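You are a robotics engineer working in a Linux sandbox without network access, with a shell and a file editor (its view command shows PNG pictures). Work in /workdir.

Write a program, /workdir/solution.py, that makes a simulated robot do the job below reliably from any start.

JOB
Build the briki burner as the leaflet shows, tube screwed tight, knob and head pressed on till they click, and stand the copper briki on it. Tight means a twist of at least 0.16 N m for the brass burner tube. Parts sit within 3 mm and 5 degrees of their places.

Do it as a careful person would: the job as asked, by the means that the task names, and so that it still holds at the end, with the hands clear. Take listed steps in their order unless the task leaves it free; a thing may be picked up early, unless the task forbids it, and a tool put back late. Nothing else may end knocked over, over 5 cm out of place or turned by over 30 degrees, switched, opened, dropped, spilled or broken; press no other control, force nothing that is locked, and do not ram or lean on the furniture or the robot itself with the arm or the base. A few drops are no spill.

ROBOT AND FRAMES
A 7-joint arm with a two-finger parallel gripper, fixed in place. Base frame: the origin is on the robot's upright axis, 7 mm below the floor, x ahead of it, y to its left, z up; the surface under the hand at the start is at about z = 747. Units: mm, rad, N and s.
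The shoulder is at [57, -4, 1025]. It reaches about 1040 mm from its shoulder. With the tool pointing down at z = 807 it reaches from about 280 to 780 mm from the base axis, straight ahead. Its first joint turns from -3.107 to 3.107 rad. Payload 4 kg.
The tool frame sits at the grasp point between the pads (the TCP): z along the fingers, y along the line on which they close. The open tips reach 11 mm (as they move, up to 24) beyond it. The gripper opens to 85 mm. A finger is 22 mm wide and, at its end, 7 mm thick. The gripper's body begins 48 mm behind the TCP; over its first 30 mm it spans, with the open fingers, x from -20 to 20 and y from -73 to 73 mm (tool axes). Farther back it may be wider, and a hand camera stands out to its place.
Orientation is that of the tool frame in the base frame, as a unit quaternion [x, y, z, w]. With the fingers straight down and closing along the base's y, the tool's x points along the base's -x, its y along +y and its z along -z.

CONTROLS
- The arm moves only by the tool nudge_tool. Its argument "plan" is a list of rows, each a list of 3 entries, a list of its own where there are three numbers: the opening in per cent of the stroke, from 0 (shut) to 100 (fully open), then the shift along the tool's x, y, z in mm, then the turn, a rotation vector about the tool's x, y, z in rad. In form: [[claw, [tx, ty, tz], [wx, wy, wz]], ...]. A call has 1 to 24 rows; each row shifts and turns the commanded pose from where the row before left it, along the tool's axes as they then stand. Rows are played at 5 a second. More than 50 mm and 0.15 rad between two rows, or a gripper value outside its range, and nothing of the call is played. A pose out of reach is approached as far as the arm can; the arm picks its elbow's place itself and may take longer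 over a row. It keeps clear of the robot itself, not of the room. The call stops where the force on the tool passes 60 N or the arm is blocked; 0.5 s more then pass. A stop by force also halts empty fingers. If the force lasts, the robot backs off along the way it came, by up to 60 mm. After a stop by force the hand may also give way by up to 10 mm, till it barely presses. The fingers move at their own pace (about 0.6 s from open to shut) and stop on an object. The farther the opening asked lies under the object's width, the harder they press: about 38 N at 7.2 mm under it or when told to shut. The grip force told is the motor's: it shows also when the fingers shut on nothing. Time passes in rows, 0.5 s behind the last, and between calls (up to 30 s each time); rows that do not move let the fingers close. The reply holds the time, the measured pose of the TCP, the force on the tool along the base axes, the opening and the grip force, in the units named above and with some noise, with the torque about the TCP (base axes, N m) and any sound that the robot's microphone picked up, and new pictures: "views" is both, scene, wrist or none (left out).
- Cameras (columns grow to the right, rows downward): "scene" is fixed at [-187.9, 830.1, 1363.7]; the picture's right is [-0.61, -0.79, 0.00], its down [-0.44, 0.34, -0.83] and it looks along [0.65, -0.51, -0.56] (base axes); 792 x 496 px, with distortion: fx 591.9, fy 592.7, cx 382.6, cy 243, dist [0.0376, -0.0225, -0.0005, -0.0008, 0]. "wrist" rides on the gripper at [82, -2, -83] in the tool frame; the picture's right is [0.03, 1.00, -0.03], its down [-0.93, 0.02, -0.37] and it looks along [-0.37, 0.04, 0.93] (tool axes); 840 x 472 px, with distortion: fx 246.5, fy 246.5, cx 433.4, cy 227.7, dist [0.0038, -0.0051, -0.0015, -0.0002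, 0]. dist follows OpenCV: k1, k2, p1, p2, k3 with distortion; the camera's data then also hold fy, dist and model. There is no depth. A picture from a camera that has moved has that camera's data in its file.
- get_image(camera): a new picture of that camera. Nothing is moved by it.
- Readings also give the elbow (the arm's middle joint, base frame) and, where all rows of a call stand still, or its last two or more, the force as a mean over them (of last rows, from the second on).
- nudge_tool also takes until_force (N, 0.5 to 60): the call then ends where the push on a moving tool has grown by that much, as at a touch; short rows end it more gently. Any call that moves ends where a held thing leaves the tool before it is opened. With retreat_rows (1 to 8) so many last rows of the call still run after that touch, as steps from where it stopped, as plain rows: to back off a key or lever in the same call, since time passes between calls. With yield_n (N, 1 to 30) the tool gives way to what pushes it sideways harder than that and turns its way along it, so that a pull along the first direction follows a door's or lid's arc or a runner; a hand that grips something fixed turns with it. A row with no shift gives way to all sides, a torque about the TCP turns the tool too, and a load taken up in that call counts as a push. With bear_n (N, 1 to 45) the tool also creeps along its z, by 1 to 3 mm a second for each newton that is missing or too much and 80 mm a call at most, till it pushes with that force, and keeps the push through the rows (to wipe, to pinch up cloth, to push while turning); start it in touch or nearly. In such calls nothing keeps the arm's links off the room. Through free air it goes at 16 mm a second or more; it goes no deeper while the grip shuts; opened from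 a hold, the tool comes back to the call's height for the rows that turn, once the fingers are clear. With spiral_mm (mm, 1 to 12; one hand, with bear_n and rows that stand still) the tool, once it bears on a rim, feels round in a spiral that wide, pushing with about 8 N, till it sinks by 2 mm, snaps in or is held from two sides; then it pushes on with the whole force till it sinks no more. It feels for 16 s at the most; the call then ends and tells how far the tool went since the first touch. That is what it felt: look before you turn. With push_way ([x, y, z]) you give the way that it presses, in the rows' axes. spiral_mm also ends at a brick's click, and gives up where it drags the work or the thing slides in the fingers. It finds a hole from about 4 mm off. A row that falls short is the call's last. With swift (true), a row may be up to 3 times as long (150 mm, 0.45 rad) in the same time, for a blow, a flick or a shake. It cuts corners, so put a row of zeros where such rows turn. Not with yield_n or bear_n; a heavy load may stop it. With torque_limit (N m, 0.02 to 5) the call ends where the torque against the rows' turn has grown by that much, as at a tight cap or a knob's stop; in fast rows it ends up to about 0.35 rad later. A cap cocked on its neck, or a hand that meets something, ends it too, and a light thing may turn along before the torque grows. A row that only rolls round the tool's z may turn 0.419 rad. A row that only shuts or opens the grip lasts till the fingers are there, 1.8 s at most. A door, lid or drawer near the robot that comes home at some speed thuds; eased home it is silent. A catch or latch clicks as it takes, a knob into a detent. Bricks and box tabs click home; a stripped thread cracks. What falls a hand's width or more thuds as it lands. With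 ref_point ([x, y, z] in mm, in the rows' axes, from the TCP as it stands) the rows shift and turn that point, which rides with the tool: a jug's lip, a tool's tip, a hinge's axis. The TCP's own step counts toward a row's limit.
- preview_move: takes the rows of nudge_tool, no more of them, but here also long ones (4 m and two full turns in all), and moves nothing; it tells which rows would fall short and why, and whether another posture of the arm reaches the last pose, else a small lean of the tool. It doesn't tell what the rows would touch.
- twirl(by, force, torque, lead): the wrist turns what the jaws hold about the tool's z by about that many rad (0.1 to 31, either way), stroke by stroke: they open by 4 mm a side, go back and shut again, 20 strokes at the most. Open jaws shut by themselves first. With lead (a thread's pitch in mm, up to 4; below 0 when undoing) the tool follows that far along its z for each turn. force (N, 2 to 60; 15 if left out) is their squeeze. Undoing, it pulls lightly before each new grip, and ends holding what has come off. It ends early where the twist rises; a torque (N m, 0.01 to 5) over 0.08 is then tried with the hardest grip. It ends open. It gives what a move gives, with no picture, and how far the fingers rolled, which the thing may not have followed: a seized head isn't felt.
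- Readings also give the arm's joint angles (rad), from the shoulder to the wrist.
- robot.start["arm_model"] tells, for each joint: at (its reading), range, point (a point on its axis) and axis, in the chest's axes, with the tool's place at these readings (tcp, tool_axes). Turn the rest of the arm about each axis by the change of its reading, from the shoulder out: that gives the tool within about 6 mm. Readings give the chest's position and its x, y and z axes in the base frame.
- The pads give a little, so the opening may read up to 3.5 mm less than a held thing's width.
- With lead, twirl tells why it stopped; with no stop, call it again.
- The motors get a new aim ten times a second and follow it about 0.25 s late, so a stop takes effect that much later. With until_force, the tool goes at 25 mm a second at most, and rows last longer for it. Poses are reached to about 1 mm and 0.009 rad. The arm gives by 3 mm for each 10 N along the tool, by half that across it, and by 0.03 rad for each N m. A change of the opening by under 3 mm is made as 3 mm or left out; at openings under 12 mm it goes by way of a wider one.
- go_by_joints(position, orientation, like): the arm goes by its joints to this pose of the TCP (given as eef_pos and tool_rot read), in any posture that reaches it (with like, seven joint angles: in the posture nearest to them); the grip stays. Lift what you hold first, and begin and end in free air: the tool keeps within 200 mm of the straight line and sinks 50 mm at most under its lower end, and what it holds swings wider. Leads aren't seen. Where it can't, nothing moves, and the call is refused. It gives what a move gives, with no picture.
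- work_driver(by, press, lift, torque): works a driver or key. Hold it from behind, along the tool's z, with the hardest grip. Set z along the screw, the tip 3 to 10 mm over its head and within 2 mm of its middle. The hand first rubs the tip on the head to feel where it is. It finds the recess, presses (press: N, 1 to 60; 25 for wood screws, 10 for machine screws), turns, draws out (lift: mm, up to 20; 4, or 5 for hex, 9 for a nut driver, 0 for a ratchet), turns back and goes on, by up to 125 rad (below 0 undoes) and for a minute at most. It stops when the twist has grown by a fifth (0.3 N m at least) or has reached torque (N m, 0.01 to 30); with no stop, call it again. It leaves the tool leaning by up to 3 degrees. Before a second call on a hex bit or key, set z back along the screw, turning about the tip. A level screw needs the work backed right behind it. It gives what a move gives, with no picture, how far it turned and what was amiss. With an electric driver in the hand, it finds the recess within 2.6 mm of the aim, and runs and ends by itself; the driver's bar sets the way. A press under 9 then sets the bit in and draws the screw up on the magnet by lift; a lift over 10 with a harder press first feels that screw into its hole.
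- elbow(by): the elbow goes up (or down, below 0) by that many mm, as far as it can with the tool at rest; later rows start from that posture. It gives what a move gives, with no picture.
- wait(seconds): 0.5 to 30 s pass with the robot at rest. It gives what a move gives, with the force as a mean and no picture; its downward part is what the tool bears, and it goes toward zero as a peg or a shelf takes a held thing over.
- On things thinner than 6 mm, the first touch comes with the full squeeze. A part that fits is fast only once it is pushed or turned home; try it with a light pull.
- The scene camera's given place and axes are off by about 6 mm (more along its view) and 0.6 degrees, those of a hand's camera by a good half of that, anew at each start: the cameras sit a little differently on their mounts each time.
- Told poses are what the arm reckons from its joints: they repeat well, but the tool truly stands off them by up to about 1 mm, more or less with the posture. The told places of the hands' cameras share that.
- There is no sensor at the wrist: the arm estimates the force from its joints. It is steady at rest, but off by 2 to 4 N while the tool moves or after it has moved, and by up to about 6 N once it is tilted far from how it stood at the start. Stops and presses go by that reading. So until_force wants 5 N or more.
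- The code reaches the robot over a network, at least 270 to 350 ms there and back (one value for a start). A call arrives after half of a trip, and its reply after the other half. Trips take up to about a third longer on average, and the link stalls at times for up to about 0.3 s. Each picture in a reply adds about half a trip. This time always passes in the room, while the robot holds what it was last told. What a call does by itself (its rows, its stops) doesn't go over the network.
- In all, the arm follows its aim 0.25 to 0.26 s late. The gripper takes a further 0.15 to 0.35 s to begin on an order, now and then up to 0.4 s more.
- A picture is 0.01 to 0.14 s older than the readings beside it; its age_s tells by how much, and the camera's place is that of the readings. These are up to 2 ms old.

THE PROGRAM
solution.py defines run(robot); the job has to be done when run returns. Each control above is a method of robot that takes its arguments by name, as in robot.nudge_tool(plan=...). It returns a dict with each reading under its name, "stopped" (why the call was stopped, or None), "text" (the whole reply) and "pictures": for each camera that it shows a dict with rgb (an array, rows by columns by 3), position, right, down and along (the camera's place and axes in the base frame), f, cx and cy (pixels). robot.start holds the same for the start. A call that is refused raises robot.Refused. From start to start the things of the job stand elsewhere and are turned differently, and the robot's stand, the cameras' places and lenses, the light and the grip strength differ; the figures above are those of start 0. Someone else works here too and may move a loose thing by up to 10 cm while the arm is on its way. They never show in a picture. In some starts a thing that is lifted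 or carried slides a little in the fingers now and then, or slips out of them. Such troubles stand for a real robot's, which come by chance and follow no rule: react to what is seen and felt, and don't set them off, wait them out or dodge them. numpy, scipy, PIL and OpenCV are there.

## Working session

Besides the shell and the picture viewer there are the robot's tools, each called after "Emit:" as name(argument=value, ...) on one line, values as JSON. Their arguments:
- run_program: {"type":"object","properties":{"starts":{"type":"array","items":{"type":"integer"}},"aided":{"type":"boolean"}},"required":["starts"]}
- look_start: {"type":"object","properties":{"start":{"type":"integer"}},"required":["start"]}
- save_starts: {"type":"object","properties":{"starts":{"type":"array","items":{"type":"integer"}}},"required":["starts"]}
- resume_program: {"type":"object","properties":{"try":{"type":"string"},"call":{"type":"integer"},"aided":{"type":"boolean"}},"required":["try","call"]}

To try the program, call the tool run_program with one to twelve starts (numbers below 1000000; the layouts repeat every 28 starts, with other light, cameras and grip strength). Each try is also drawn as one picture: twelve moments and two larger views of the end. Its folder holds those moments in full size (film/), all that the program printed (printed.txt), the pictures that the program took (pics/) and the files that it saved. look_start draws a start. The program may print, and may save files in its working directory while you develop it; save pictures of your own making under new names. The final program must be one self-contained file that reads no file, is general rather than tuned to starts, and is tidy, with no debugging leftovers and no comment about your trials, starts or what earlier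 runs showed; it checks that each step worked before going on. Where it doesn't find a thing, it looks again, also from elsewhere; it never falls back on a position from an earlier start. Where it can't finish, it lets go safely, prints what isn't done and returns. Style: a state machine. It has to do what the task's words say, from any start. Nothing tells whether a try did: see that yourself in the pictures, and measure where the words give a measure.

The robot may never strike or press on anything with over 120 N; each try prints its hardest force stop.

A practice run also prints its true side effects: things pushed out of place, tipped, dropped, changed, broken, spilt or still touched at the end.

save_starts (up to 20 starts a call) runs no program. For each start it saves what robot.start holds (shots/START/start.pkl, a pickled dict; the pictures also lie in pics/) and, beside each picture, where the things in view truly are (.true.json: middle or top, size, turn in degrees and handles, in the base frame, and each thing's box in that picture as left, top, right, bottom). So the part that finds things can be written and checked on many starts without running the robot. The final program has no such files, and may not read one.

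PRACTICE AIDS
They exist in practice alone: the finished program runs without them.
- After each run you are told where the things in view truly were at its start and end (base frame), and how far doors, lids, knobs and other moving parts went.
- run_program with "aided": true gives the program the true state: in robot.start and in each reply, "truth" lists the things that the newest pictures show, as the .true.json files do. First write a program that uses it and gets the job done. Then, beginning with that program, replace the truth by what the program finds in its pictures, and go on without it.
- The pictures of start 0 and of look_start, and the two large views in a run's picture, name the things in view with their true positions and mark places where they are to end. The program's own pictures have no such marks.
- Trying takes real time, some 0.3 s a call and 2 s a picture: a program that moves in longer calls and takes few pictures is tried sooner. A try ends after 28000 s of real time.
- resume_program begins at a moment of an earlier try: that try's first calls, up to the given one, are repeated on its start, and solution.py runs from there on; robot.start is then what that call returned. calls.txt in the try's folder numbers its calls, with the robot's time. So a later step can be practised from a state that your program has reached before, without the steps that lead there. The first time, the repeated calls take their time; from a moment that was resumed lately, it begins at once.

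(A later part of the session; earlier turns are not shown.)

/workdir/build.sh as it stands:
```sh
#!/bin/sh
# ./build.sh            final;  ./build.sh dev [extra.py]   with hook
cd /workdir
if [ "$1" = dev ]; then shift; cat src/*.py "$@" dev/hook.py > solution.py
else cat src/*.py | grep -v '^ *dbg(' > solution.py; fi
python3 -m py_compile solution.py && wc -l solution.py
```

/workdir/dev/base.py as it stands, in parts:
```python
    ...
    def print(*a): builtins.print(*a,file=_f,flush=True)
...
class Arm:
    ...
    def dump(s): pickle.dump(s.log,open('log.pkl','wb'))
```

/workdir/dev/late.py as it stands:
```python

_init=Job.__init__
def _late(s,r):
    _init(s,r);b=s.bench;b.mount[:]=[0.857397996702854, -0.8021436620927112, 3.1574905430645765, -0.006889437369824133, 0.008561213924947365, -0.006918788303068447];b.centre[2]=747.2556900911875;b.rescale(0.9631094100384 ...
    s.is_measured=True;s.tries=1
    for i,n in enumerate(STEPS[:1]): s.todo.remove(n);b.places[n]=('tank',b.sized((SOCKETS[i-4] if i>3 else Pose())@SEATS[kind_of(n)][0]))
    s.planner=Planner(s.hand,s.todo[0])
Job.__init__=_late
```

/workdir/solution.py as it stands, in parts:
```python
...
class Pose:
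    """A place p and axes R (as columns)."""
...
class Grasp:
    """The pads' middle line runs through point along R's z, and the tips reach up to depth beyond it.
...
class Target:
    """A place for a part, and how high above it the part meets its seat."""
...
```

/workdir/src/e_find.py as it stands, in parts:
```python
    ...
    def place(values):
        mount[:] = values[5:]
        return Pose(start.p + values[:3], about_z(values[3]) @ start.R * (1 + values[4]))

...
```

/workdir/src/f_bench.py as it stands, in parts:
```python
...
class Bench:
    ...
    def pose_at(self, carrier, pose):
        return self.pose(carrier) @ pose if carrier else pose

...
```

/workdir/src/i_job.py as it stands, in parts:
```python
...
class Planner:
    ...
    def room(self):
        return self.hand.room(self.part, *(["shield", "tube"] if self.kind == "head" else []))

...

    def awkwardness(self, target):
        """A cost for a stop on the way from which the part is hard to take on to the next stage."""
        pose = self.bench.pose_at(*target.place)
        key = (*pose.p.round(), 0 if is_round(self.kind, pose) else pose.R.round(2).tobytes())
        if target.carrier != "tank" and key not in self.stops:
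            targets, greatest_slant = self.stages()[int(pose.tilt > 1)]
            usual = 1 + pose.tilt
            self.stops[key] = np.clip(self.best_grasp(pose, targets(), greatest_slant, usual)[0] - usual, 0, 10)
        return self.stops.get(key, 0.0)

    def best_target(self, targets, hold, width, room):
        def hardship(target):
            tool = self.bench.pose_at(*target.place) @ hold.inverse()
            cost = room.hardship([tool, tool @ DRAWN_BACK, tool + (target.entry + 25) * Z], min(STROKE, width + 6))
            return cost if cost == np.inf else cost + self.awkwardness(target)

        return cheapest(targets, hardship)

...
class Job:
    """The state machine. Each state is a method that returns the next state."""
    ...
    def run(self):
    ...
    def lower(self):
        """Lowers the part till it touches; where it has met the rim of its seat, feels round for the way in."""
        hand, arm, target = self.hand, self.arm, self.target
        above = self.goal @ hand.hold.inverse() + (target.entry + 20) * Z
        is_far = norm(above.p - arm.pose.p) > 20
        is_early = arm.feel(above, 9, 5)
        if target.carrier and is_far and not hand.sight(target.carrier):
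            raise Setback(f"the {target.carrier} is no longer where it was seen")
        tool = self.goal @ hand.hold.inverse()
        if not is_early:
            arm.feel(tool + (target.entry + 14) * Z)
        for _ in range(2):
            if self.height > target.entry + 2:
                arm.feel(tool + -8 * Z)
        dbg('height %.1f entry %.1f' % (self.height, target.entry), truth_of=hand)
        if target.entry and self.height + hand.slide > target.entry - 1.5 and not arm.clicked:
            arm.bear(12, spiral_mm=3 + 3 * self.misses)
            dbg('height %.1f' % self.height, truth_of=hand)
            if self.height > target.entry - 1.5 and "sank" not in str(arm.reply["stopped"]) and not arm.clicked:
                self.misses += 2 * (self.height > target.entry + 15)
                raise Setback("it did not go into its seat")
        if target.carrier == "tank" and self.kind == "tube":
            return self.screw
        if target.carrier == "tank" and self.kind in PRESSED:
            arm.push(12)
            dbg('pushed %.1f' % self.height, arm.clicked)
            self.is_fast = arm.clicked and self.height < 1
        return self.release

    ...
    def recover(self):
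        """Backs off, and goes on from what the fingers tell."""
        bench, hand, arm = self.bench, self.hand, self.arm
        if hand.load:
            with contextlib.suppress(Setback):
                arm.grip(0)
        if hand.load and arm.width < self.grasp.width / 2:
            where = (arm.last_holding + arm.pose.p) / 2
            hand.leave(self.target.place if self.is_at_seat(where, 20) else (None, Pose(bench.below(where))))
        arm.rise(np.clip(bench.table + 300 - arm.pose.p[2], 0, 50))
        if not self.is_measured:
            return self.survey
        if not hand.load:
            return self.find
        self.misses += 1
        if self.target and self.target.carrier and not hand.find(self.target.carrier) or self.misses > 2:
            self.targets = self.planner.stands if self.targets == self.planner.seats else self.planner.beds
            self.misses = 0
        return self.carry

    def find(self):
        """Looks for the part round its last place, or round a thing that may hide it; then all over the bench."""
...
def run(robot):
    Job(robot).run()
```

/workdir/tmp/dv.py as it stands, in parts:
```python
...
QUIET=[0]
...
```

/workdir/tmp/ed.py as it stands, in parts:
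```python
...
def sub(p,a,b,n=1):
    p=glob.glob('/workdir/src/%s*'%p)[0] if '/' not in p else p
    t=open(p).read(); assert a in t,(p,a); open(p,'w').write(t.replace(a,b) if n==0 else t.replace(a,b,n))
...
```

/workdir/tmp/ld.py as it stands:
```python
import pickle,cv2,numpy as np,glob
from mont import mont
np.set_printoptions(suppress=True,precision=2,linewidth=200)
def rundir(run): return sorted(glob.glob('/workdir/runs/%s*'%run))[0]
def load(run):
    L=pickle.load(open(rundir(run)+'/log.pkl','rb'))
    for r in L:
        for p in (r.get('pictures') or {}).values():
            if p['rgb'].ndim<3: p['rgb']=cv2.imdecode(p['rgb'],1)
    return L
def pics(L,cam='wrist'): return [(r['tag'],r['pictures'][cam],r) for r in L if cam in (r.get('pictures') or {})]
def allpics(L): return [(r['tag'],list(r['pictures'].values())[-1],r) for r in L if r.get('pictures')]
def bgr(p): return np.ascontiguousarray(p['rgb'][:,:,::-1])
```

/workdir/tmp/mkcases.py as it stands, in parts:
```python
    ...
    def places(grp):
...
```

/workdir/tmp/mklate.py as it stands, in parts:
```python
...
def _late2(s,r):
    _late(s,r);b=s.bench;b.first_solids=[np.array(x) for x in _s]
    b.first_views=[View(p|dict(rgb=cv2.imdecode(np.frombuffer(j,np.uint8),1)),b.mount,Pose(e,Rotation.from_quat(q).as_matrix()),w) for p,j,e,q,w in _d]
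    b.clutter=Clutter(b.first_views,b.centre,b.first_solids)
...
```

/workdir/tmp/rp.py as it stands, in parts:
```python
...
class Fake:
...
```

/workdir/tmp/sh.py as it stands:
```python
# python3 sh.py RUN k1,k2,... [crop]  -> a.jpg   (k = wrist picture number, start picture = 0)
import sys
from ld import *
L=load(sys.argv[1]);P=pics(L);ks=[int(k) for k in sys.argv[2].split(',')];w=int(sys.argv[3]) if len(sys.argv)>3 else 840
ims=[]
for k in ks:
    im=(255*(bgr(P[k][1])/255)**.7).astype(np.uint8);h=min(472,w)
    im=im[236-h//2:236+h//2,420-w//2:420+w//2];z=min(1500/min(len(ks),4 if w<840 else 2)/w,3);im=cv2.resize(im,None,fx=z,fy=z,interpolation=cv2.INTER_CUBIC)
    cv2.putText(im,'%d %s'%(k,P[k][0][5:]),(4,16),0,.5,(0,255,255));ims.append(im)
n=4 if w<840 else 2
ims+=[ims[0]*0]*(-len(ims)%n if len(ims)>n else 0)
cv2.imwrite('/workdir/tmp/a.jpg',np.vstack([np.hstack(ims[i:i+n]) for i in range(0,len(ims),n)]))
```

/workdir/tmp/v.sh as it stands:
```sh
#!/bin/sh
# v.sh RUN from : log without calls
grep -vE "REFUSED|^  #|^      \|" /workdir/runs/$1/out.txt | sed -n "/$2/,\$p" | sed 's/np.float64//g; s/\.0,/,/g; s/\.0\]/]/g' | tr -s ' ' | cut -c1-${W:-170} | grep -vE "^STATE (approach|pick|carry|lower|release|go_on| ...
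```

```bash
cd /workdir/tmp; cat dv.py | head -40; sed -n '/^def draw/,/^def /p' dv.py | head; python3 -c "
from ld import *
L=load('056_start163');P=pics(L)
for k,p in enumerate(P):
    if k>len(P)-18: print(k,p[0])
"; cat ../src/f_bench.py | sed -n 1,215p
```

```text
from ld import *
import glob as _g,json,time
for f in sorted(_g.glob('/workdir/src/*.py')): exec(compile(open(f).read(),f,'exec'))
QUIET=[0]
def dbg(*a,**k):
    if a and not QUIET[0]: print(*a)
def mkview(p,r,mount,wrist=True):
    if not wrist: return View(p)
    return View(p,mount,Pose(r['eef_pos'],Rotation.from_quat(r['tool_rot']).as_matrix()),r['grip_width'])
def canvas(v,g=.75): return np.ascontiguousarray((255*(np.clip(v.image,0,255)/255)**g).astype(np.uint8)[:,:,::-1])
def draw(v,items,zoom=None,size=400,screens=()):
    """items: (shape,pose)"""
    E=[Edges(v,s,p,screens) for s,p in items];im=canvas(v)
    px=np.vstack([e.pixels for e in E])
    if len(px)==0: return cv2.resize(im,(size,size))
    c=(px.max(0)+px.min(0))/2;z=zoom or size/(np.ptp(px,axis=0).max()+24)
    M=np.array([[z,0,size/2-z*c[0]],[0,z,size/2-z*c[1]]]);im=cv2.warpAffine(im,M,(size,size),flags=cv2.INTER_CUBIC)
    for u in px: cv2.circle(im,tuple(np.rint((M[:,:2]@u+M[:,2])*8).astype(int).tolist()),8,(255,0,255),-1,cv2.LINE_AA,3)
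    return im
def truth(L):
    T={}
    for r in L:
        for t in r.get('truth',[]) or []:
            l=T.setdefault(t['name'].split()[-1],[])
            if all(np.linalg.norm(np.subtract(t['centre'],o['centre']))>5 for o in l): l.append(t)
    return T
def true_poses(T,tz=None):
    s=T['tank'][0]['size'][0]/150;tz=tz or T['tank'][0]['foot_top_z'][0];out=[]
    for k in ('tank','knob','head','shield','tube','block','briki','support'):
        for t in T.get(k,[]):
            y=np.radians(t['yaw']);R=about_z(y-(np.pi/2 if k=='tank' else 0))@about_y({'tube':np.radians(98.3),'support':SLOT_LEAN}.get(k,0))
            c=np.vstack(SHAPES[k].solids)*s;c=(c.max(0)+c.min(0))/2;p=np.array(t['centre'])-R@c
            if k not in('tube','support'): p[2]=tz
            out.append((k,Pose(p,R)))
    return out,s
def draw(v,items,zoom=None,size=400,screens=()):
    """items: (shape,pose)"""
    E=[Edges(v,s,p,screens) for s,p in items];im=canvas(v)
    px=np.vstack([e.pixels for e in E])
    if len(px)==0: return cv2.resize(im,(size,size))
    c=(px.max(0)+px.min(0))/2;z=zoom or size/(np.ptp(px,axis=0).max()+24)
    M=np.array([[z,0,size/2-z*c[0]],[0,z,size/2-z*c[1]]]);im=cv2.warpAffine(im,M,(size,size),flags=cv2.INTER_CUBIC)
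    for u in px: cv2.circle(im,tuple(np.rint((M[:,:2]@u+M[:,2])*8).astype(int).tolist()),8,(255,0,255),-1,cv2.LINE_AA,3)
    return im
def truth(L):
47 look<sight<approach
48 look<sight<approach
49 look<sight<carry
50 look<sight<lower
51 look<confirm<check
52 look<sight<approach
53 look<sight<approach
54 look<sight<carry
55 look<sight<lower
56 look<confirm<check
57 look<sight<approach
58 look<sight<approach
59 look<sight<carry
60 look<sight<lower
61 look<look_at<looks_round
62 look<look_at<looks_round
63 look<sight<carry
# ---------------------------------------------------------------- what is known of the bench

SUPPORTS = ["support 1", "support 2", "support 3"]
ROUND = ("knob", "tube", "shield", "head")
PRESSED = ("knob", "head")
SEARCH_CENTRE = (550.0, 330.0, 742.0)  # the middle of the area that is searched; its height is put right by touch
SEARCH_REACH = 520.0


def kind_of(name):
    return name.split()[0]


def is_round(kind, pose):
    """Whether a thing in this pose looks the same from all sides."""
    return kind in ROUND and abs(pose.axis[2]) > 0.99


def rolled(kind, pose, way):
    """The same pose for a round thing, but with its x axis rolled towards a way."""
    if kind not in ROUND or abs(way @ pose.axis) > 0.999:
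        return pose
    return pose @ Pose(R=about_z(bearing(way @ pose.R)))


def belief(fit):
    return fit.quality * fit.inside * fit.outside


class Bench:
    """The table's height, the scale of the set, and the place of each thing that is not in the hand.

    A place is the name of the thing's carrier, or None for the table, and its pose on that.
    """

    def __init__(self):
        self.centre = np.array(SEARCH_CENTRE)
        self.mount = np.zeros(6)
        self.places = {}
        self.clutter = None
        self.first_views, self.first_solids = [], []
        self.rescale(0.95)

    @property
    def table(self):
        return self.centre[2]

    def rescale(self, scale):
        self.scale = scale
        self.shapes = {kind: shape.scaled(scale) for kind, shape in SHAPES.items()}

    def sized(self, pose):
        return Pose(self.scale * pose.p, pose.R)

    def shape(self, name):
        return self.shapes[kind_of(name)]

    def below(self, point):
        return np.array([point[0], point[1], self.table])

    def pose_at(self, carrier, pose):
        return self.pose(carrier) @ pose if carrier else pose

    def pose(self, name):
        return self.pose_at(*self.places[name])

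    def carrier(self, name):
        return self.places[name][0]

    def put(self, name, pose, carrier=None):
        self.places[name] = carrier, self.pose(carrier).inverse() @ pose if carrier else pose

    def riders(self, carrier):
        return [name for name in self.places if self.carrier(name) == carrier]

    def is_vacant(self, carrier, pose, name):
        """Whether no other thing than the named one is at a place."""
        return all(norm(self.places[other][1].p - pose.p) > 12 for other in self.riders(carrier) if other != name)

    def host(self, name, pose):
        """The name of what a thing at this pose would be stuck in; None if it has room."""
        probes = pose(self.shape(name).probes)
        for other in self.riders(None):
            if other != name and self.shape(other).distance(self.pose(other).inverse()(probes)).min() < -2:
                return other
        return None

    def solids(self, names):
        return [solid for name in names for solid in self.shape(name).at(self.pose(name))]

    def skins(self, without):
        """Points on the surfaces of all things but the named ones."""
        skins = [self.pose(name)(self.shape(name).skin) for name in self.places if name not in without]
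        return np.vstack([np.zeros((0, 3)), *skins])

    def middle(self, name):
        return self.pose(name)(self.shape(name).probes.mean(0))

    def top(self, *names):
        return np.vstack(self.solids(names))[:, 2].max()

    def slots(self, lean):
        """The poses in which a support can stand in the block: for each slot, both ways round."""
        return [[self.sized(Pose([0, k * SLOT_PITCH, SLOT_FLOOR], about_z(yaw) @ about_y(lean)))
                 for yaw in (0, np.pi)] for k in (-1, 0, 1)]

    # ------------------------------------------------------------ measuring a thing where it was last seen

    def faced(self, name, views, pose):
        """The pose, with the handle put right if it is that of the briki standing up."""
        if name == "briki" and pose.tilt < 0.1:
            return face_briki(nearest_views(views, pose.p + 70 * Z), pose, self.scale)
        return pose

    def before(self, name, view):
        """The solids that may hide some of a thing in a view."""
        foot, distance = np.vstack(self.solids([name]))[:, 2].min(), norm(self.middle(name) - view.camera.p)
        return self.solids(self.riders(name)) + [
            solid for solid in self.solids(self.places.keys() - {name})
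            if solid[:, 2].max() > foot + 5 and norm(solid.mean(0) - view.camera.p) < distance]

    def sight(self, name, view, screens=()):
        """Measures a thing where it was last seen; tells whether it is there."""
        pose, screens = self.faced(name, [view], self.pose(name)), [*screens, *self.before(name, view)]
        if name == "tank":
            return self.sight_tank([view], screens, 0.01) > 0
        if self.carrier(name) == "block":
            least = 0.3 if self.sight("block", view) else 0.5
            return self.slotted([view], self.pose(name)) > least
        turns = not is_round(kind_of(name), pose)
        shape = self.shapes["upright tube"] if name == "tube" and not turns else self.shape(name)
        for _ in range(3):
            fit = Fit([view], shape, level(pose), (4, 4, 0, 0.05 * turns), 8, screens)
            pose = fit.pose
            if norm(fit.values) < 4 or fit.inside < 0.3:
                break
        dbg('sight', name, fit.values, 'q %.2f in %.2f shown %.2f' % (fit.quality, fit.inside, fit.shown), err=(self, name, fit.pose))
        least = {"block": 0.5, "head": 0.35}.get(name, 0.2)
        if fit.quality * fit.inside < least or fit.shown < 0.1 or self.is_other_way_up(name, [view], pose):
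            return False
        self.put(name, pose, self.carrier(name))
        return True

    def sight_tank(self, views, screens, play):
        """Measures the tank by its sockets, with so much play in its turn; tells how many points bear it out.

        Where the sockets are hidden, the tank's outline tells whether it has stayed.
        """
        place = level(self.pose("tank"))
        fit = Fit(views, self.shapes["sockets"], place, (3, 3, 0, play), 5, screens)
        dbg('tank', fit.values, 'q %.2f n %d shown %.2f' % (fit.quality, fit.count, fit.shown), err=(self, "tank", fit.pose))
        if fit.count < 20:
            fit = Fit(views, self.shapes["drum"], place, (5, 5, 0, 0), 5, screens)
            dbg('drum', fit.values, 'q %.2f n %d in %.2f' % (fit.quality, fit.count, fit.inside))
            return int(fit.quality * fit.inside > 0.25 and norm(fit.values) < 3)
        if fit.quality < 0.7:
            return 0
        self.put("tank", fit.pose)
        return fit.quality * fit.count

    def centre_tank(self, views):
        """Measures the tank by its outline, for when the parts on it hide its sockets."""
        screens = self.solids(self.riders("tank"))
        fit = Fit(views, self.shapes["drum"], level(self.pose("tank")), (5, 5, 0, 0), 5, screens)
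        dbg('centre', fit.values, 'q %.2f n %d in %.2f' % (fit.quality, fit.count, fit.inside), err=(self, "tank", fit.pose))
        if fit.quality * fit.inside > 0.5:
            self.put("tank", fit.pose)

    def sight_seated(self, name, views):
        """How well views bear out a part on or just above its seat, from 0 to 1, and its pose."""
        kind, shape = kind_of(name), self.shape(name)
        if kind == "support":
            shape = shape.above(self.scale * (SOCKET_TOP - SOCKET_FLOOR + 5))
        spread = (4, 4, 0, 0.02) if kind == "briki" else (0.5, 0.5, 6, 0)
        fit = Fit(views, shape, level(self.faced(name, views, self.pose(name))), spread, 6)
        dbg('seated', name, fit.values, 'q %.2f in %.2f shown %.2f' % (fit.quality, fit.inside, fit.shown), len(views), err=(self, name, fit.pose))
        return fit.quality * fit.inside * (fit.shown > 0.3 and -5 < fit.values[2] < 30), fit.pose

    def slotted(self, views, pose):
        """How well views bear out a support that stands in the block at this pose, or leans aside from it."""
        shape = self.shapes["support"].above(self.scale * (BLOCK_TOP - SLOT_FLOOR + 6))
        fits = [Fit(views, shape, level(pose @ Pose(R=turn(lean * X))), (1, 1, 1, 0.03), 3)
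                for lean in (0, -0.06, 0.06)]
        return max(fit.quality * fit.inside for fit in fits)

    # ------------------------------------------------------------ searching

    def spot(self, name, views, centre, reach, screens=(), may_be_upset=True):
        """Searches views for a thing resting within reach of centre; tells how sure it is of it, from 0 to 1."""
        if name == "tank":
            return float(self.spot_tank(views, centre, reach, screens))
        kind, shape, centre, options = kind_of(name), self.shape(name), self.below(centre), []
        screens = [*screens, *self.solids(self.places.keys() - {name, *self.riders(name)})]
        for rest in RESTS[kind]:
            for fit in search(views, shape, self.sized(rest), centre, reach, is_round(kind, rest), screens=screens):
                sureness = belief(fit) * self.likelihood(name, views, fit.pose)
                if sureness > 0.25 and fit.shown > 0.55 and not self.host(name, fit.pose):
                    options.append((sureness, fit.pose))
            if options and not may_be_upset:
                break
        dbg('spot', name, [(p.p.round().tolist(), round(np.degrees(p.tilt)), round(float(b), 2)) for b, p in sorted(options, key=by_rating)[::-1][:3]], err=options and (self, name, max(options, key=by_rating)[1]))
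        sureness, pose = max(options, key=by_rating, default=(0, None))
        if options:
            self.put(name, self.faced(name, views, pose))
        return sureness

    def spot_propped(self, name, views, centre):
        """Searches views for a small part that leans or lies on another near centre; tells whether it is there."""
        views = nearest_views(views, centre, 4)
        if name in ("tank", "block", "briki") or len(views) < 3:
            return False
        fits = search_propped(views, self.shape(name), self.below(centre), 170, self.skins([name]))
        sureness, pose = max(((fit.quality * fit.inside * (fit.shown > 0.7) * self.likelihood(name, views, fit.pose),
                               fit.pose) for fit in fits), key=by_rating)
        dbg('propped', name, pose.p, round(np.degrees(pose.tilt)), '%.2f' % sureness, err=(self, name, pose))
```

```bash
cd /workdir/tmp; python3 sh.py 056_start163 49,54,59,60 360
```

```text
(no output)
```

View /workdir/tmp/a.jpg

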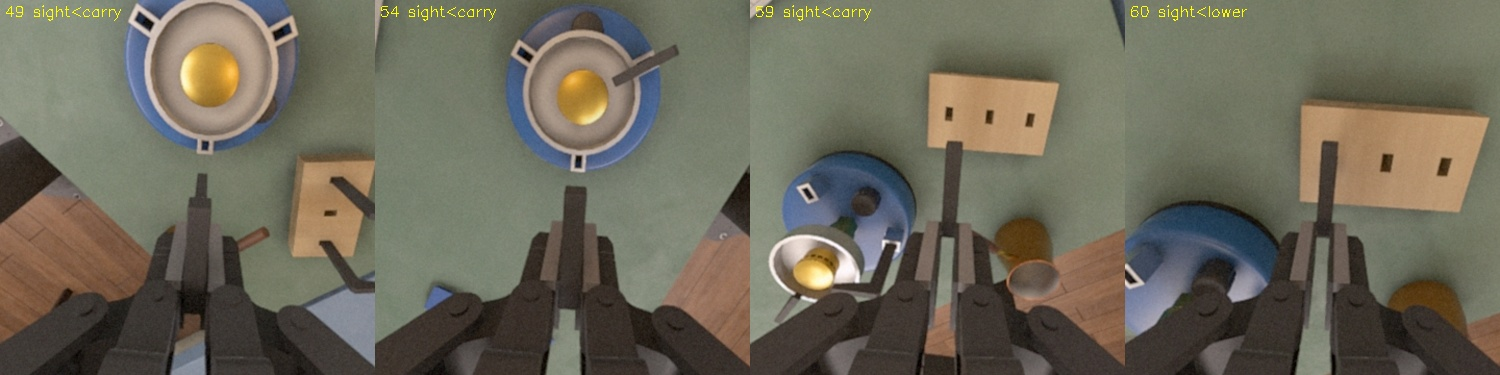

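```bash
cd /workdir; cat tmp/mklate.py tmp/ed.py; cat dev/hook.py | head -80; grep -n "" runs/056_start163/calls.txt | sed -n '270,292p' | cut -c1-150; grep -n "BEDS\|RESTS" src/c_shapes.py; sed -n '/^RESTS/,/^$/p' src/c_shapes.py
```

```text
# mklate.py RUN ndone -> dev/late.py : take up a resumed try with its calibration and the first parts done
from rp import *
import sys
QUIET[0]=1
job,L,P,V=setup(sys.argv[1]);b=job.bench;t=b.pose('tank')
if len(sys.argv)>3:
    tt=[x for r in L if r['time']<float(sys.argv[3]) for x in tr(r,'tank')][-1];t=Pose(b.below(tt['centre']),about_z(np.radians(tt['yaw']-90)))
open('/workdir/dev/late.py','w').write(f'''
_init=Job.__init__
def _late(s,r):
    _init(s,r);b=s.bench;b.mount[:]={b.mount.tolist()};b.centre[2]={b.table};b.rescale({b.scale});b.put('tank',Pose({t.p.tolist()},about_z({t.yaw})))
    s.is_measured=True;s.tries=1
    for i,n in enumerate(STEPS[:{sys.argv[2]}]): s.todo.remove(n);b.places[n]=('tank',b.sized((SOCKETS[i-4] if i>3 else Pose())@SEATS[kind_of(n)][0]))
    s.planner=Planner(s.hand,s.todo[0])
Job.__init__=_late
''')
import base64
sv=[k for k in range(len(P)) if 'survey' in P[k][0]][:6]
data=[({k:(v.tolist() if hasattr(v,'tolist') else v) for k,v in P[k][1].items() if k!='rgb'},cv2.imencode('.jpg',P[k][1]['rgb'],[cv2.IMWRITE_JPEG_QUALITY,80])[1].tobytes(),list(P[k][2]['eef_pos']),list(P[k][2]['tool_rot']),float(P[k][2]['grip_width'])) for k in sv]
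blob=base64.b64encode(pickle.dumps((data,[x.tolist() for x in b.first_solids]))).decode()
open('/workdir/dev/late.py','a').write(f'''
import base64,pickle
_d,_s=pickle.loads(base64.b64decode("{blob}"))
def _late2(s,r):
    _late(s,r);b=s.bench;b.first_solids=[np.array(x) for x in _s]
    b.first_views=[View(p|dict(rgb=cv2.imdecode(np.frombuffer(j,np.uint8),1)),b.mount,Pose(e,Rotation.from_quat(q).as_matrix()),w) for p,j,e,q,w in _d]
    b.clutter=Clutter(b.first_views,b.centre,b.first_solids)
Job.__init__=_late2
''')
import glob
def sub(p,a,b,n=1):
    p=glob.glob('/workdir/src/%s*'%p)[0] if '/' not in p else p
    t=open(p).read(); assert a in t,(p,a); open(p,'w').write(t.replace(a,b) if n==0 else t.replace(a,b,n))
def between(p,a,b,new):
    p=glob.glob('/workdir/src/%s*'%p)[0] if '/' not in p else p
    t=open(p).read(); i=t.index(a); j=t.index(b,i+1) if b else len(t); open(p,'w').write(t[:i]+new+t[j:])

# ---- dev hook
import pickle as _pk, builtins as _b, traceback as _tb
np.set_printoptions(suppress=True,precision=2,linewidth=200)
_out=None;_log=[]
def _err(b,name,P):
    k=kind_of(name);T=[t for t in (_log[-1].get('truth') or []) if t['name'].split()[-1]==k]
    if not T: return ''
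    c=b.shape(name).corners;c=P((c.max(0)+c.min(0))/2);t=min(T,key=lambda t:norm(c-t['centre']))
    dy=0 if is_round(k,P) or (k!='tube' and P.tilt>.3) else wrap((bearing(P.axis) if k=='tube' else P.yaw)+(k=='tank')*np.pi/2-np.radians(t['yaw']))
    e=c-t['centre']
    if k=='briki': e=P.p-t['centre']+43.8*b.scale*heading(np.radians(t['yaw']))+55*b.scale*Z
    if k=='tank': e[2]=0
    return 'ERR %s %.1f tilt %s'%(e.round(1),np.degrees(dy),t['tilt'])
def dbg(*a,truth_of=None,err=None,extra=None):
    if extra and '_extra' in globals(): _extra(extra)
    if err: a=(*a,_err(*err))
    if _out and a: _b.print(*a,file=_out,flush=True)
    h=truth_of
    if h and h.load:
        T=[t for t in (_log[-1].get('truth') or []) if t['name'].split()[-1]==kind_of(h.load)]
        if not T: return
        c=np.vstack(h.bench.shape(h.load).solids);P=h.carried();c=P((c.max(0)+c.min(0))/2)
        t=min(T,key=lambda t:norm(c-t['centre']));dbg('   TRUE',h.load,(t['centre']-c)@h.arm.pose.R,'tilt',t['tilt'],'vs %.0f'%np.degrees(P.tilt),'w',h.arm.width)
def print(*a):
    dbg('PRINT',*a)
class _Spy:
    def __init__(s,r): s._r=r; s.start=r.start; s.Refused=r.Refused; s.n=0; s.np=0; s.last=r.start; _log.append(r.start|{'tag':'start'})
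    def __getattr__(s,name):
        f=getattr(s._r,name)
        def g(**k):
            import sys
            fr=sys._getframe(1);st=[]
            while fr and len(st)<8: st.append(fr.f_code.co_name); fr=fr.f_back
            tag='<'.join([x for x in st if x not in('call','play','run','<module>','_run_code','_run_module_as_main')][:3])
            try: r=f(**k)
            except s.Refused as e: dbg('  REFUSED',name,e); raise
            if 'time' in r:
                s.last=r; s.n+=1
                dbg('  #%d %s %s t%.0f'%(s.n,tag,{a:b for a,b in k.items() if a not in('plan','push_way','position','orientation','like')} or '',r['time']),r['eef_pos'],'F',r['force'],'w',r['grip_width'],'q3 %.2f'%r['joint angles'][2])
                for l in r['text'].split('\n'):
                    if not l.startswith(('time','eef_pos','tool_rot','force','wrist_torque','grip_','joint','elbow','chest','pictures','mean force')): dbg('      |',l[:230])
            if r.get('pictures'): s.np+=1
            _log.append(s.last|{'pictures':{}}|r|{'tag':tag,'args':k,'name':name})
            return r
        return g
_run=run
def run(robot):
    global _out
    _out=open('out.txt','w')
    try: _run(_Spy(robot))
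    except Exception: dbg(_tb.format_exc()); raise
    finally:
        for r in _log:
            r['pictures']={c:p|{'rgb':cv2.imencode('.png',p['rgb'],[cv2.IMWRITE_PNG_COMPRESSION,1])[1]} for c,p in (r.get('pictures') or {}).items()}
        _pk.dump(_log,open('log.pkl','wb'))
270:270 646.9 s get_image
271:271 648.6 s nudge_tool
272:272 649.0 s get_image
273:273 650.3 s nudge_tool
274:274 653.5 s nudge_tool
275:275 655.6 s nudge_tool
276:276 657.2 s nudge_tool
277:277 659.8 s nudge_tool
278:278 660.1 s get_image
279:279 666.1 s nudge_tool
280:280 666.5 s get_image
281:281 668.2 s nudge_tool
282:282 669.8 s nudge_tool
283:283 687.2 s nudge_tool
284:284 688.5 s nudge_tool
285:285 690.3 s nudge_tool
286:286 691.4 s nudge_tool
287:287 694.5 s go_by_joints
288:288 694.9 s get_image
289:289 700.0 s go_by_joints
290:290 700.4 s get_image
291:291 702.3 s nudge_tool
292:292 703.4 s nudge_tool
143:RESTS = {
153:BEDS = {"knob": resting("knob", (90, 0), (105, 0)), "head": resting("head", (81, 0), (100, 0)),
154:        "support": RESTS["support"][:3]}
RESTS = {
    "block": resting("block", (0, 0)),
    "knob": resting("knob", (0, 0), (90, 0), (180, 0)),
    "tube": resting("tube", (98.3, 0), (0, 0)),
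    "shield": resting("shield", (0, 0), (90, 0), (180, 0)),
    "head": resting("head", (0, 0), (81, 0), (180, 0)),
    "support": resting("support", (90, 90), (90, -90), (71.8, 180), (90, 0)),
    "briki": resting("briki", (0, 0), (97, 80), (97, -80), (97, 98), (97, -98)),
}
# The poses in which some things are laid down; from the steeper ones, the knob and the head tip onto their sides.
BEDS = {"knob": resting("knob", (90, 0), (105, 0)), "head": resting("head", (81, 0), (100, 0)),
        "support": RESTS["support"][:3]}
```

```bash
cd /workdir/tmp; cat > e30.py <<'E'
from ed import *
sub('i_','''                self.misses += 2 * (self.height > target.entry + 15)
''','''                self.misses += 2 * (target.carrier == "tank" and self.height > target.entry + 15)
''')
sub('i_','''        if self.target and self.target.carrier and not hand.find(self.target.carrier) or self.misses > 2:
            self.targets = self.planner.stands if self.targets == self.planner.seats else self.planner.beds
            self.misses = 0
''','''        if not self.target or self.target.carrier and not hand.find(self.target.carrier) or self.misses > 2:
            self.targets, self.misses = self.planner.instead_of(self.targets), 0
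''')
sub('i_','''    def awkwardness(self, target):''','''    def instead_of(self, targets):
        """The stage to fall back on when the part in the hand can't be got to these targets."""
        return {self.stands: self.beds, self.beds: self.clearings}.get(targets, self.stands)

    def awkwardness(self, target):''')
E
python3 e30.py
cat > t70.py <<'E'
from rp import *
QUIET[0]=1
L=load('056_start163');job=Job(Fake(L[:281]))
t=time.time()
try: job.run()
except End as e: print('end',e,time.time()-t)
b=job.bench;pl=job.planner;h=job.hand
P=lambda p:(p.p.tolist(),p.R.tolist())
st=dict(places={n:(c,P(p)) for n,(c,p) in b.places.items()},hold=P(h.hold),found=P(pl.found),grasp={k:(P(v) if k=='tool' else v) for k,v in job.grasp.__dict__.items()},target=(job.target.carrier,P(job.target.place[1]),job.target.entry),part=job.part)
pickle.dump(st,open('st163.pkl','wb'))
for hold in (h.hold,h.hold+35*Z):
  for f in (pl.seats,pl.stands,pl.beds,pl.clearings):
    c,tg=pl.best_target(f(),hold,6.4,pl.room());print(f.__name__,c,tg and (b.pose_at(*tg.place).p,np.degrees(b.pose_at(*tg.place).tilt)))
E
python3 t70.py; sed -n '215,320p' ../src/f_bench.py
```

```text
knob: clicked home
tube: turned by 20 rad, to a twist of 0.25 N m
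tube: in its place
shield: it slipped out of the fingers
shield: it slipped out of the fingers
shield: in its place
head: clicked home
support 1: in its place
support 2: in its place
end (281, 'nudge_tool') 48.065030336380005
seats inf None
stands 0.13635029415392413 (array([702.72, 247.1 , 749.63]), np.float64(0.0))
beds inf None
clearings 0.8795178623059058 (array([447.62, 453.9 , 742.18]), np.float64(2.8647889756540748))
seats inf None
stands 0.24644690667995095 (array([707.01, 204.16, 749.63]), np.float64(0.0))
beds inf None
clearings 0.8796066188159549 (array([447.62, 453.9 , 742.18]), np.float64(2.8647889756540748))
        dbg('propped', name, pose.p, round(np.degrees(pose.tilt)), '%.2f' % sureness, err=(self, name, pose))
        if sureness > 0.7:
            self.put(name, rolled(name, pose, -Z), self.host(name, pose) if pose.tilt < 0.2 else None)
        return sureness > 0.7

    def spot_drum(self, views, centre, reach, rise=0.0, sizes=(1,)):
        """Where the tank stands, but not how it is turned; rise and sizes allow for an unsure height and scale."""
        shapes = [self.shapes["drum"].scaled(size) for size in sizes]
        fits = [fit for shape in shapes for fit in search(views, shape, Pose(), self.below(centre), reach, True, rise)]
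        best = max(fits, key=belief, default=None)
        dbg('spot drum', best and (best.pose.p, belief(best)))
        return Pose(self.below(best.pose.p)) if best and belief(best) > 0.1 else None

    def spot_tank(self, views, centre, reach, screens):
        found = self.spot_drum(views, centre, reach)
        if not found:
            return False
        views, options = nearest_views(views, found.p + 70 * Z), []
        for pose in (Pose(found.p, self.pose("tank").R), face_tank(views, found, self.scale)):
            self.put("tank", pose)
            support = self.sight_tank(views, [*screens, *self.solids(self.riders("tank"))], 0.1)
            options.append((support * (0.8 if options else 1), self.pose("tank")))
        support, pose = max(options, key=by_rating)
        self.put("tank", pose)
        return support > 0

    def spot_supports(self, names, views):
        """Gives the names to the supports that stand in the block."""
        views = nearest_views(views, self.middle("block") + 50 * Z)
        found = [max(((self.slotted(views, self.pose_at("block", pose)), pose) for pose in ways), key=by_rating)
                 for ways in self.slots(SLOT_LEAN)]
        dbg('slots', np.array([score for score, _ in found]))
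        for name in self.riders("block"):
            del self.places[name]
        places = [("block", pose) for score, pose in sorted(found, key=by_rating, reverse=True) if score > 0.4]
        self.places.update(zip([name for name in names if name not in self.places], places))

    def likelihood(self, name, views, pose):
        """From 0 to 1, how likely it is that what has a thing's outline at this pose is that thing.

        It speaks against it if the paint was there from the first, when it belonged to something that is no part.
        The ends of a knob on its side look alike, so it is taken to point the way it did.
        """
        probes, paint = pose(self.shape(name).probes), self.shape(name).paint
        staleness = mean_of(view.paint_on(probes, paint, self.first_solids) for view in self.first_views)
        is_reversed = name == "knob" and name in self.places and pose.axis @ self.pose(name).axis < -0.5
        weight = 0.85 if pose.tilt > 3 or is_reversed else 1
        return weight * (1 - 0.6 * staleness) * (not self.is_other_way_up(name, views, pose))

    def is_other_way_up(self, name, views, pose):
        """Whether a knob or head on end belies its pose: the underside is dark in the middle, as a nut is."""
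        if name not in PRESSED or not is_round(name, pose):
            return False
        top = pose(10 * self.scale * Z) + 8 * self.scale * Z
        dips = [np.median(view.colours(view.project(top + ring(9, 0, 12))[None])[..., 2])
                - view.colours(view.project(grid(top, 3, 1)))[..., 2].min() for view in nearest_views(views, top)]
        return bool(dips) and (np.mean(dips) < 0.25 if pose.tilt > 3 else np.mean(dips) > 0.5)


class Room:
    """Tells how near the robot comes to the things on the bench."""

    AMPLE = 30.0

    def __init__(self, bench, kinematics, without=()):
        self.table, self.kinematics = bench.table, kinematics
        self.trees = cKDTree(bench.skins(without)), bench.clutter.tree

    def gap(self, points, radii=0.0, doubt=6.0):
        """The least gap round balls; doubt allows for the clutter being only roughly known."""
        bound = np.max(radii) + self.AMPLE + doubt
        known, rough = ((tree.query(points, distance_upper_bound=bound)[0] - radii).min() for tree in self.trees)
        return min(known, rough - doubt, self.AMPLE)

    def clearance(self, pose, opening):
        """The least gap round the hand and forearm; below 0 if they touch the table."""
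        q = self.kinematics.postures(pose)[0]
        balls = hand_balls(round(opening))
        points = np.vstack([pose(balls[:, :3]), np.linspace(*self.kinematics.chain(q)[:2], 8)])
        radii = np.r_[balls[:, 3], np.full(8, 55)]
        if (points[:, 2] - radii).min() < self.table + 0.5:
            return -1.0
        return min(self.gap(points[pick], radii[pick], doubt) for pick, doubt in ((radii < 10, 2), (radii >= 10, 6)))

    def hardship(self, poses, opening):
        """A cost for taking the hand through poses; infinite if it can't be done."""
        slack = min(self.kinematics.slack(pose) for pose in poses)
        clearance = self.AMPLE
        for pose in poses:
            if slack < 0 or clearance < 2:
                break
            clearance = min(clearance, self.clearance(pose, opening))
        if slack < 0 or clearance < 2:
            return np.inf
        roll = abs(self.kinematics.solve(poses[0])[6])
        return 2 * max(0, 0.35 - slack) + 5 / clearance - 5 / self.AMPLE + 0.05 * roll
```

```bash
cd /workdir/tmp; python3 mklate.py 056_start163 6 && cat > mkhold.py <<'E'
# appends to dev/late.py: take up a resumed try with a part in the hand (state from st*.pkl)
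import pickle,sys
st=pickle.load(open(sys.argv[1],'rb'))
open('/workdir/dev/late.py','a').write(f'''
_st={st!r}
def _late3(s,r):
    _late2(s,r);P=lambda a:Pose(a[0],np.array(a[1]));b=s.bench
    b.places={{n:(c,P(p)) for n,(c,p) in _st['places'].items()}}
    s.hand.load,s.hand.hold,s.planner.found=_st['part'],P(_st['hold']),P(_st['found']);s.arm.opening=0
    s.grasp=Grasp.__new__(Grasp);s.grasp.__dict__.update(_st['grasp']);s.grasp.tool=P(s.grasp.tool)
    s.target=Target(_st['target'][0],P(_st['target'][1]),_st['target'][2]);s.targets=s.planner.stands
    def once():
        del s.survey
        return s.lower
    s.survey=once
Job.__init__=_late3
''')
E
python3 mkhold.py st163.pkl; cd ..; ./build.sh dev dev/late.py; python3 -c "import ast;ast.parse(open('solution.py').read())"
```

```text
2238 solution.py
```

Emit:
resume_program(try="056_start163", call=279, aided=true)

```text
start 163: the program ran to its end; ended at 1765 s after 422 calls; force stops 0; side effects: none; picture: runs/057_start163/film.png
truly, at the start (base frame, mm): blue burner tank middle [555.0, 347.0, 780.0], turned 60.0 degrees; steel wind shield middle [272.0, 463.0, 750.0], turned 137.0 degrees; black pot support middle [721.0, 244.0, 799.0], turned -174.0 degrees; black pot support middle [726.0, 201.0, 799.0], turned -174.0 degrees; black pot support middle [730.0, 158.0, 799.0], turned -174.0 degrees; copper briki middle [566.0, 153.0, 798.0], turned 54.0 degrees; black valve knob middle [393.0, 348.0, 752.0], turned -44.0 degrees; brass burner tube middle [381.0, 529.0, 755.0], turned 92.0 degrees; brass burner head middle [334.0, 374.0, 752.0], turned -34.0 degrees
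truly, at the end (base frame, mm): blue burner tank middle [555.0, 347.0, 780.0], turned 60.0 degrees; steel wind shield middle [556.0, 347.0, 860.0], turned 16.0 degrees; black pot support middle [518.0, 368.0, 839.0], turned 150.0 degrees; black pot support middle [555.0, 303.0, 839.0], turned -90.0 degrees; black pot support middle [739.0, 94.0, 745.0], turned -151.0 degrees; copper briki middle [587.0, 172.0, 773.0], turned 32.0 degrees; black valve knob middle [600.0, 321.0, 804.0], turned 0.0 degrees; brass burner tube middle [555.0, 347.0, 837.0], turned 59.0 degrees; brass burner head middle [555.0, 347.0, 865.0], turned -66.0 degrees; small parts block middle [717.0, 205.0, 756.0], turned 178.0 degrees; briki burner leaflet middle [871.0, 454.0, 865.0], turned -50.0 degrees; tumbler middle [1092.0, 189.0, 788.0], turned 4.0 degrees
```

```bash
cd /workdir; tmp/v.sh 057_start163 "STATE" | grep -v "^spot\|^sight block" | head -130; cat runs/057_start163/printed.txt | tail -5
```

```text
STATE once support 3
height 54.5 entry 20.6
 TRUE support 3 [-0.18 2.55 36.19] tilt 7 vs 0 w 6.4
height 53.1
 TRUE support 3 [-3.43 2.13 35.97] tilt 10 vs 1 w 6.4
PRINT support 3: it did not go into its seat
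 TRUE support 3 [-2.94 1.68 35.35] tilt 7 vs 17 w 6.4
 TRUE support 3 [-2.1 2.7 34.54] tilt 10 vs 0 w 6.4
 TRUE support 3 [-2.55 2.58 35.16] tilt 11 vs 0 w 6.4
 TRUE support 3 [-3.6 2.36 35.61] tilt 11 vs 0 w 6.4
height 52.6 entry 20.6
 TRUE support 3 [-4.3 1.85 35.28] tilt 13 vs 0 w 6.4
height 43.6
 TRUE support 3 [-19.74 0.45 35.35] tilt 29 vs 0 w 6.4
PRINT support 3: it did not go into its seat
 TRUE support 3 [-19.73 0.38 35.03] tilt 12 vs 17 w 6.4
 TRUE support 3 [-19.23 0.87 34.65] tilt 29 vs 0 w 6.4
 TRUE support 3 [-19.37 0.8 35.26] tilt 30 vs 0 w 6.4
 TRUE support 3 [-19.21 0.75 34.97] tilt 30 vs 0 w 6.4
height 10.1 entry 20.6
 TRUE support 3 [-25.61 -0.09 32.87] tilt 37 vs 0 w 6.4
STATE find support 3
slots [0.25 0.04 0.04]
PRINT support 3: it was not found
STATE find support 3
propped support 3 [636.36 238.92 738.65] 57 0.63 ERR [-9.7 3.9 14.1] 0.0 tilt 54
propped support 3 [637.72 238.45 737.6 ] 49 0.58 ERR [-14.6 4.9 17.6] 0.0 tilt 54
STATE survey support 3
STATE take_stock support 3
tank [-0.04 -0.16 0. -0.01] q 0.98 n 55 shown 0.22 ERR [0.5 0.1 0. ] -0.4 tilt 0
tank [-0.3 -0.38 0. -0. ] q 0.78 n 45 shown 0.26 ERR [ 0.2 -0.2 0. ] 119.9 tilt 0
slots [0.03 0.06 0.18]
propped support 3 [621.46 228.26 851.36] 109 0.32 ERR [ 33.5 -114.1 10. ] 0.0 tilt 0
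propped support 3 [631.85 240.97 744.69] 54 0.70 ERR [ 0.4 0.4 -1.1] 0.0 tilt 54
grasp seats inf None
grasp stands 1.46 0.92
sight support 3 [-0.68 -0.14 0. -0. ] q 0.89 in 0.98 shown 1.00 ERR [-0.2 0.2 -1.1] 0.0 tilt 54
sight support 3 [-0.24 0.28 0. -0. ] q 0.85 in 0.98 shown 1.00 ERR [-0.5 0.4 -1.1] 0.0 tilt 54
 TRUE support 3 [ 0.16 -0.22 -1.41] tilt 0 vs 0 w 6.4
PRINT support 3: the block is no longer where it was seen
 TRUE support 3 [ 0.62 0.1 -1.03] tilt 35 vs 35 w 6.4
 TRUE support 3 [ 1.12 0.26 -1.13] tilt 52 vs 53 w 6.4
 TRUE support 3 [ 1.01 -0.31 -2.17] tilt 0 vs 0 w 6.4
PRINT support 3: the block is no longer where it was seen
 TRUE support 3 [-0.06 -0.7 -1.56] tilt 35 vs 35 w 6.4
 TRUE support 3 [ 0.34 -0.82 -0.95] tilt 52 vs 52 w 6.4
 TRUE support 3 [ 0.78 -0.25 -0.91] tilt 0 vs 0 w 6.4
PRINT support 3: the block is no longer where it was seen
 TRUE support 3 [ 0.14 -0.54 -1.19] tilt 35 vs 36 w 6.4
 TRUE support 3 [ 0.47 -0.35 -1.62] tilt 52 vs 53 w 6.4
height 19.4 entry 0.0
 TRUE support 3 [ 0.07 0.1 -0.62] tilt 72 vs 72 w 6.4
STATE find support 3
grasp seats inf None
grasp stands inf None
grasp beds 4.01 1.57
sight support 3 [1.29 0.34 0. 0.01] q 0.48 in 0.86 shown 0.76 ERR [ 4.1 29.9 0.1] 0.0 tilt 90
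sight support 3 [-1.81 0.51 0. 0.01] q 0.44 in 0.90 shown 0.70 ERR [ 2.1 30.1 0.1] 0.0 tilt 90
PRINT support 3: it slipped out of the fingers
STATE find support 3
grasp seats inf None
grasp stands inf None
grasp beds 4.10 1.70
sight support 3 [-0.81 0.72 0. 0.01] q 0.43 in 0.81 shown 0.86 ERR [ 6. 29.7 0.1] 0.0 tilt 90
sight support 3 [ 3.7 -0.65 0. 0.01] q 0.51 in 0.91 shown 0.63 ERR [ 9.6 28.7 0.1] 0.0 tilt 90
PRINT support 3: the fingers met something on the way down
STATE find support 3
grasp seats inf None
grasp stands inf None
grasp beds 4.98 1.83
sight support 3 [2.03 0.34 0. 0.01] q 0.62 in 0.98 shown 0.76 ERR [ 7.3 29.5 0.1] 0.0 tilt 90
sight support 3 [-0.73 -0.3 0. -0. ] q 0.54 in 0.97 shown 0.75 ERR [ 6.6 29.3 0.1] 0.0 tilt 90
height 1.1 entry 0.0
 TRUE support 3 [ -1.04 -30.57 1.19] tilt 90 vs 90 w 12.8
STATE find support 3
grasp seats inf None
grasp stands 1.80 1.18
sight support 3 [ 0.11 -0.05 0. -0. ] q 0.52 in 0.98 shown 0.87 ERR [0.4 0. 0.1] 0.0 tilt 90
sight support 3 [-0.03 -0.07 0. 0. ] q 0.70 in 0.98 shown 0.83 ERR [ 0.3 -0.1 0.1] 0.0 tilt 90
 TRUE support 3 [0.24 0.72 0.01] tilt 0 vs 0 w 12.8
PRINT support 3: the block is no longer where it was seen
 TRUE support 3 [0.07 0.05 0.66] tilt 85 vs 85 w 12.8
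 TRUE support 3 [ 0.04 -0.16 -0.17] tilt 67 vs 67 w 12.8
 TRUE support 3 [-0.02 0.18 0.42] tilt 0 vs 0 w 12.8
PRINT support 3: the block is no longer where it was seen
 TRUE support 3 [ 0.49 -0.17 0.06] tilt 85 vs 85 w 12.8
 TRUE support 3 [ 0.12 0. -0.24] tilt 68 vs 68 w 12.8
 TRUE support 3 [-0.3 -0.07 -0.43] tilt 0 vs 0 w 12.8
PRINT support 3: the block is no longer where it was seen
 TRUE support 3 [-0.05 -0.73 0.35] tilt 85 vs 85 w 12.8
 TRUE support 3 [ 0.27 0.04 -0.17] tilt 67 vs 67 w 12.8
height 0.7 entry 0.0
 TRUE support 3 [-0.2 0.34 0.38] tilt 90 vs 90 w 12.8
STATE find support 3
STATE survey support 3
STATE take_stock support 3
tank [-0.12 -0.45 0. 0.01] q 1.00 n 67 shown 0.27 ERR [ 0.5 -0.2 0. ] 0.1 tilt 0
tank [-0.19 -0.26 0. -0. ] q 1.00 n 65 shown 0.26 ERR [ 0.4 -0.1 0. ] -0.1 tilt 0
slots [0.09 0.07 0.05]
grasp seats inf None
grasp stands 1.77 1.18
sight support 3 [-0.07 0.54 0. 0. ] q 0.87 in 0.98 shown 0.88 ERR [0.6 0.8 0.1] 0.0 tilt 90
sight support 3 [-0.08 -0.27 0. 0. ] q 0.88 in 0.98 shown 0.83 ERR [0.5 0.5 0.1] 0.0 tilt 90
 TRUE support 3 [-1.58 0.41 2.29] tilt 4 vs 0 w 12.8
PRINT support 3: the block is no longer where it was seen
 TRUE support 3 [-1.76 -0.35 1.36] tilt 81 vs 85 w 12.8
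 TRUE support 3 [-1.17 -0.15 1.24] tilt 64 vs 68 w 12.8
 TRUE support 3 [-0.94 0.33 2.62] tilt 4 vs 0 w 12.8
PRINT support 3: the block is no longer where it was seen
 TRUE support 3 [-0.96 -0.69 1.58] tilt 81 vs 85 w 12.8
 TRUE support 3 [-1.31 -0.39 2.77] tilt 64 vs 68 w 12.8
 TRUE support 3 [-1.19 0.54 1.82] tilt 4 vs 0 w 12.8
PRINT support 3: the block is no longer where it was seen
 TRUE support 3 [-1.16 -0.28 2.2 ] tilt 81 vs 85 w 12.8
 TRUE support 3 [-1.01 0.01 2.31] tilt 64 vs 68 w 12.8
height 1.0 entry 0.0
 TRUE support 3 [-1.2 -0.03 0.35] tilt 90 vs 90 w 12.8
STATE find support 3
grasp seats inf None
grasp stands 1.76 1.18
sight support 3 [0.02 0.41 0. 0. ] q 0.89 in 0.98 shown 0.86 ERR [0.6 0.3 0.1] 0.0 tilt 90
sight support 3 [-0.13 -0.16 0. 0. ] q 0.86 in 0.98 shown 0.83 ERR [0.5 0. 0.1] 0.0 tilt 90
 TRUE support 3 [0.09 0.24 0.11] tilt 0 vs 0 w 12.8
PRINT support 3: the block is no longer where it was seen
 TRUE support 3 [-0.46 0.17 0.03] tilt 85 vs 85 w 12.8
 TRUE support 3 [0.11 0.21 0.6 ] tilt 68 vs 68 w 12.8
 TRUE support 3 [ 0.37 -0.21 -0.07] tilt 0 vs 0 w 12.8
PRINT support 3: the block is no longer where it was seen
 TRUE support 3 [-0.44 -0.38 3.46] tilt 81 vs 85 w 12.8
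 TRUE support 3 [ 0.28 -0.37 3.3 ] tilt 64 vs 68 w 12.8
```

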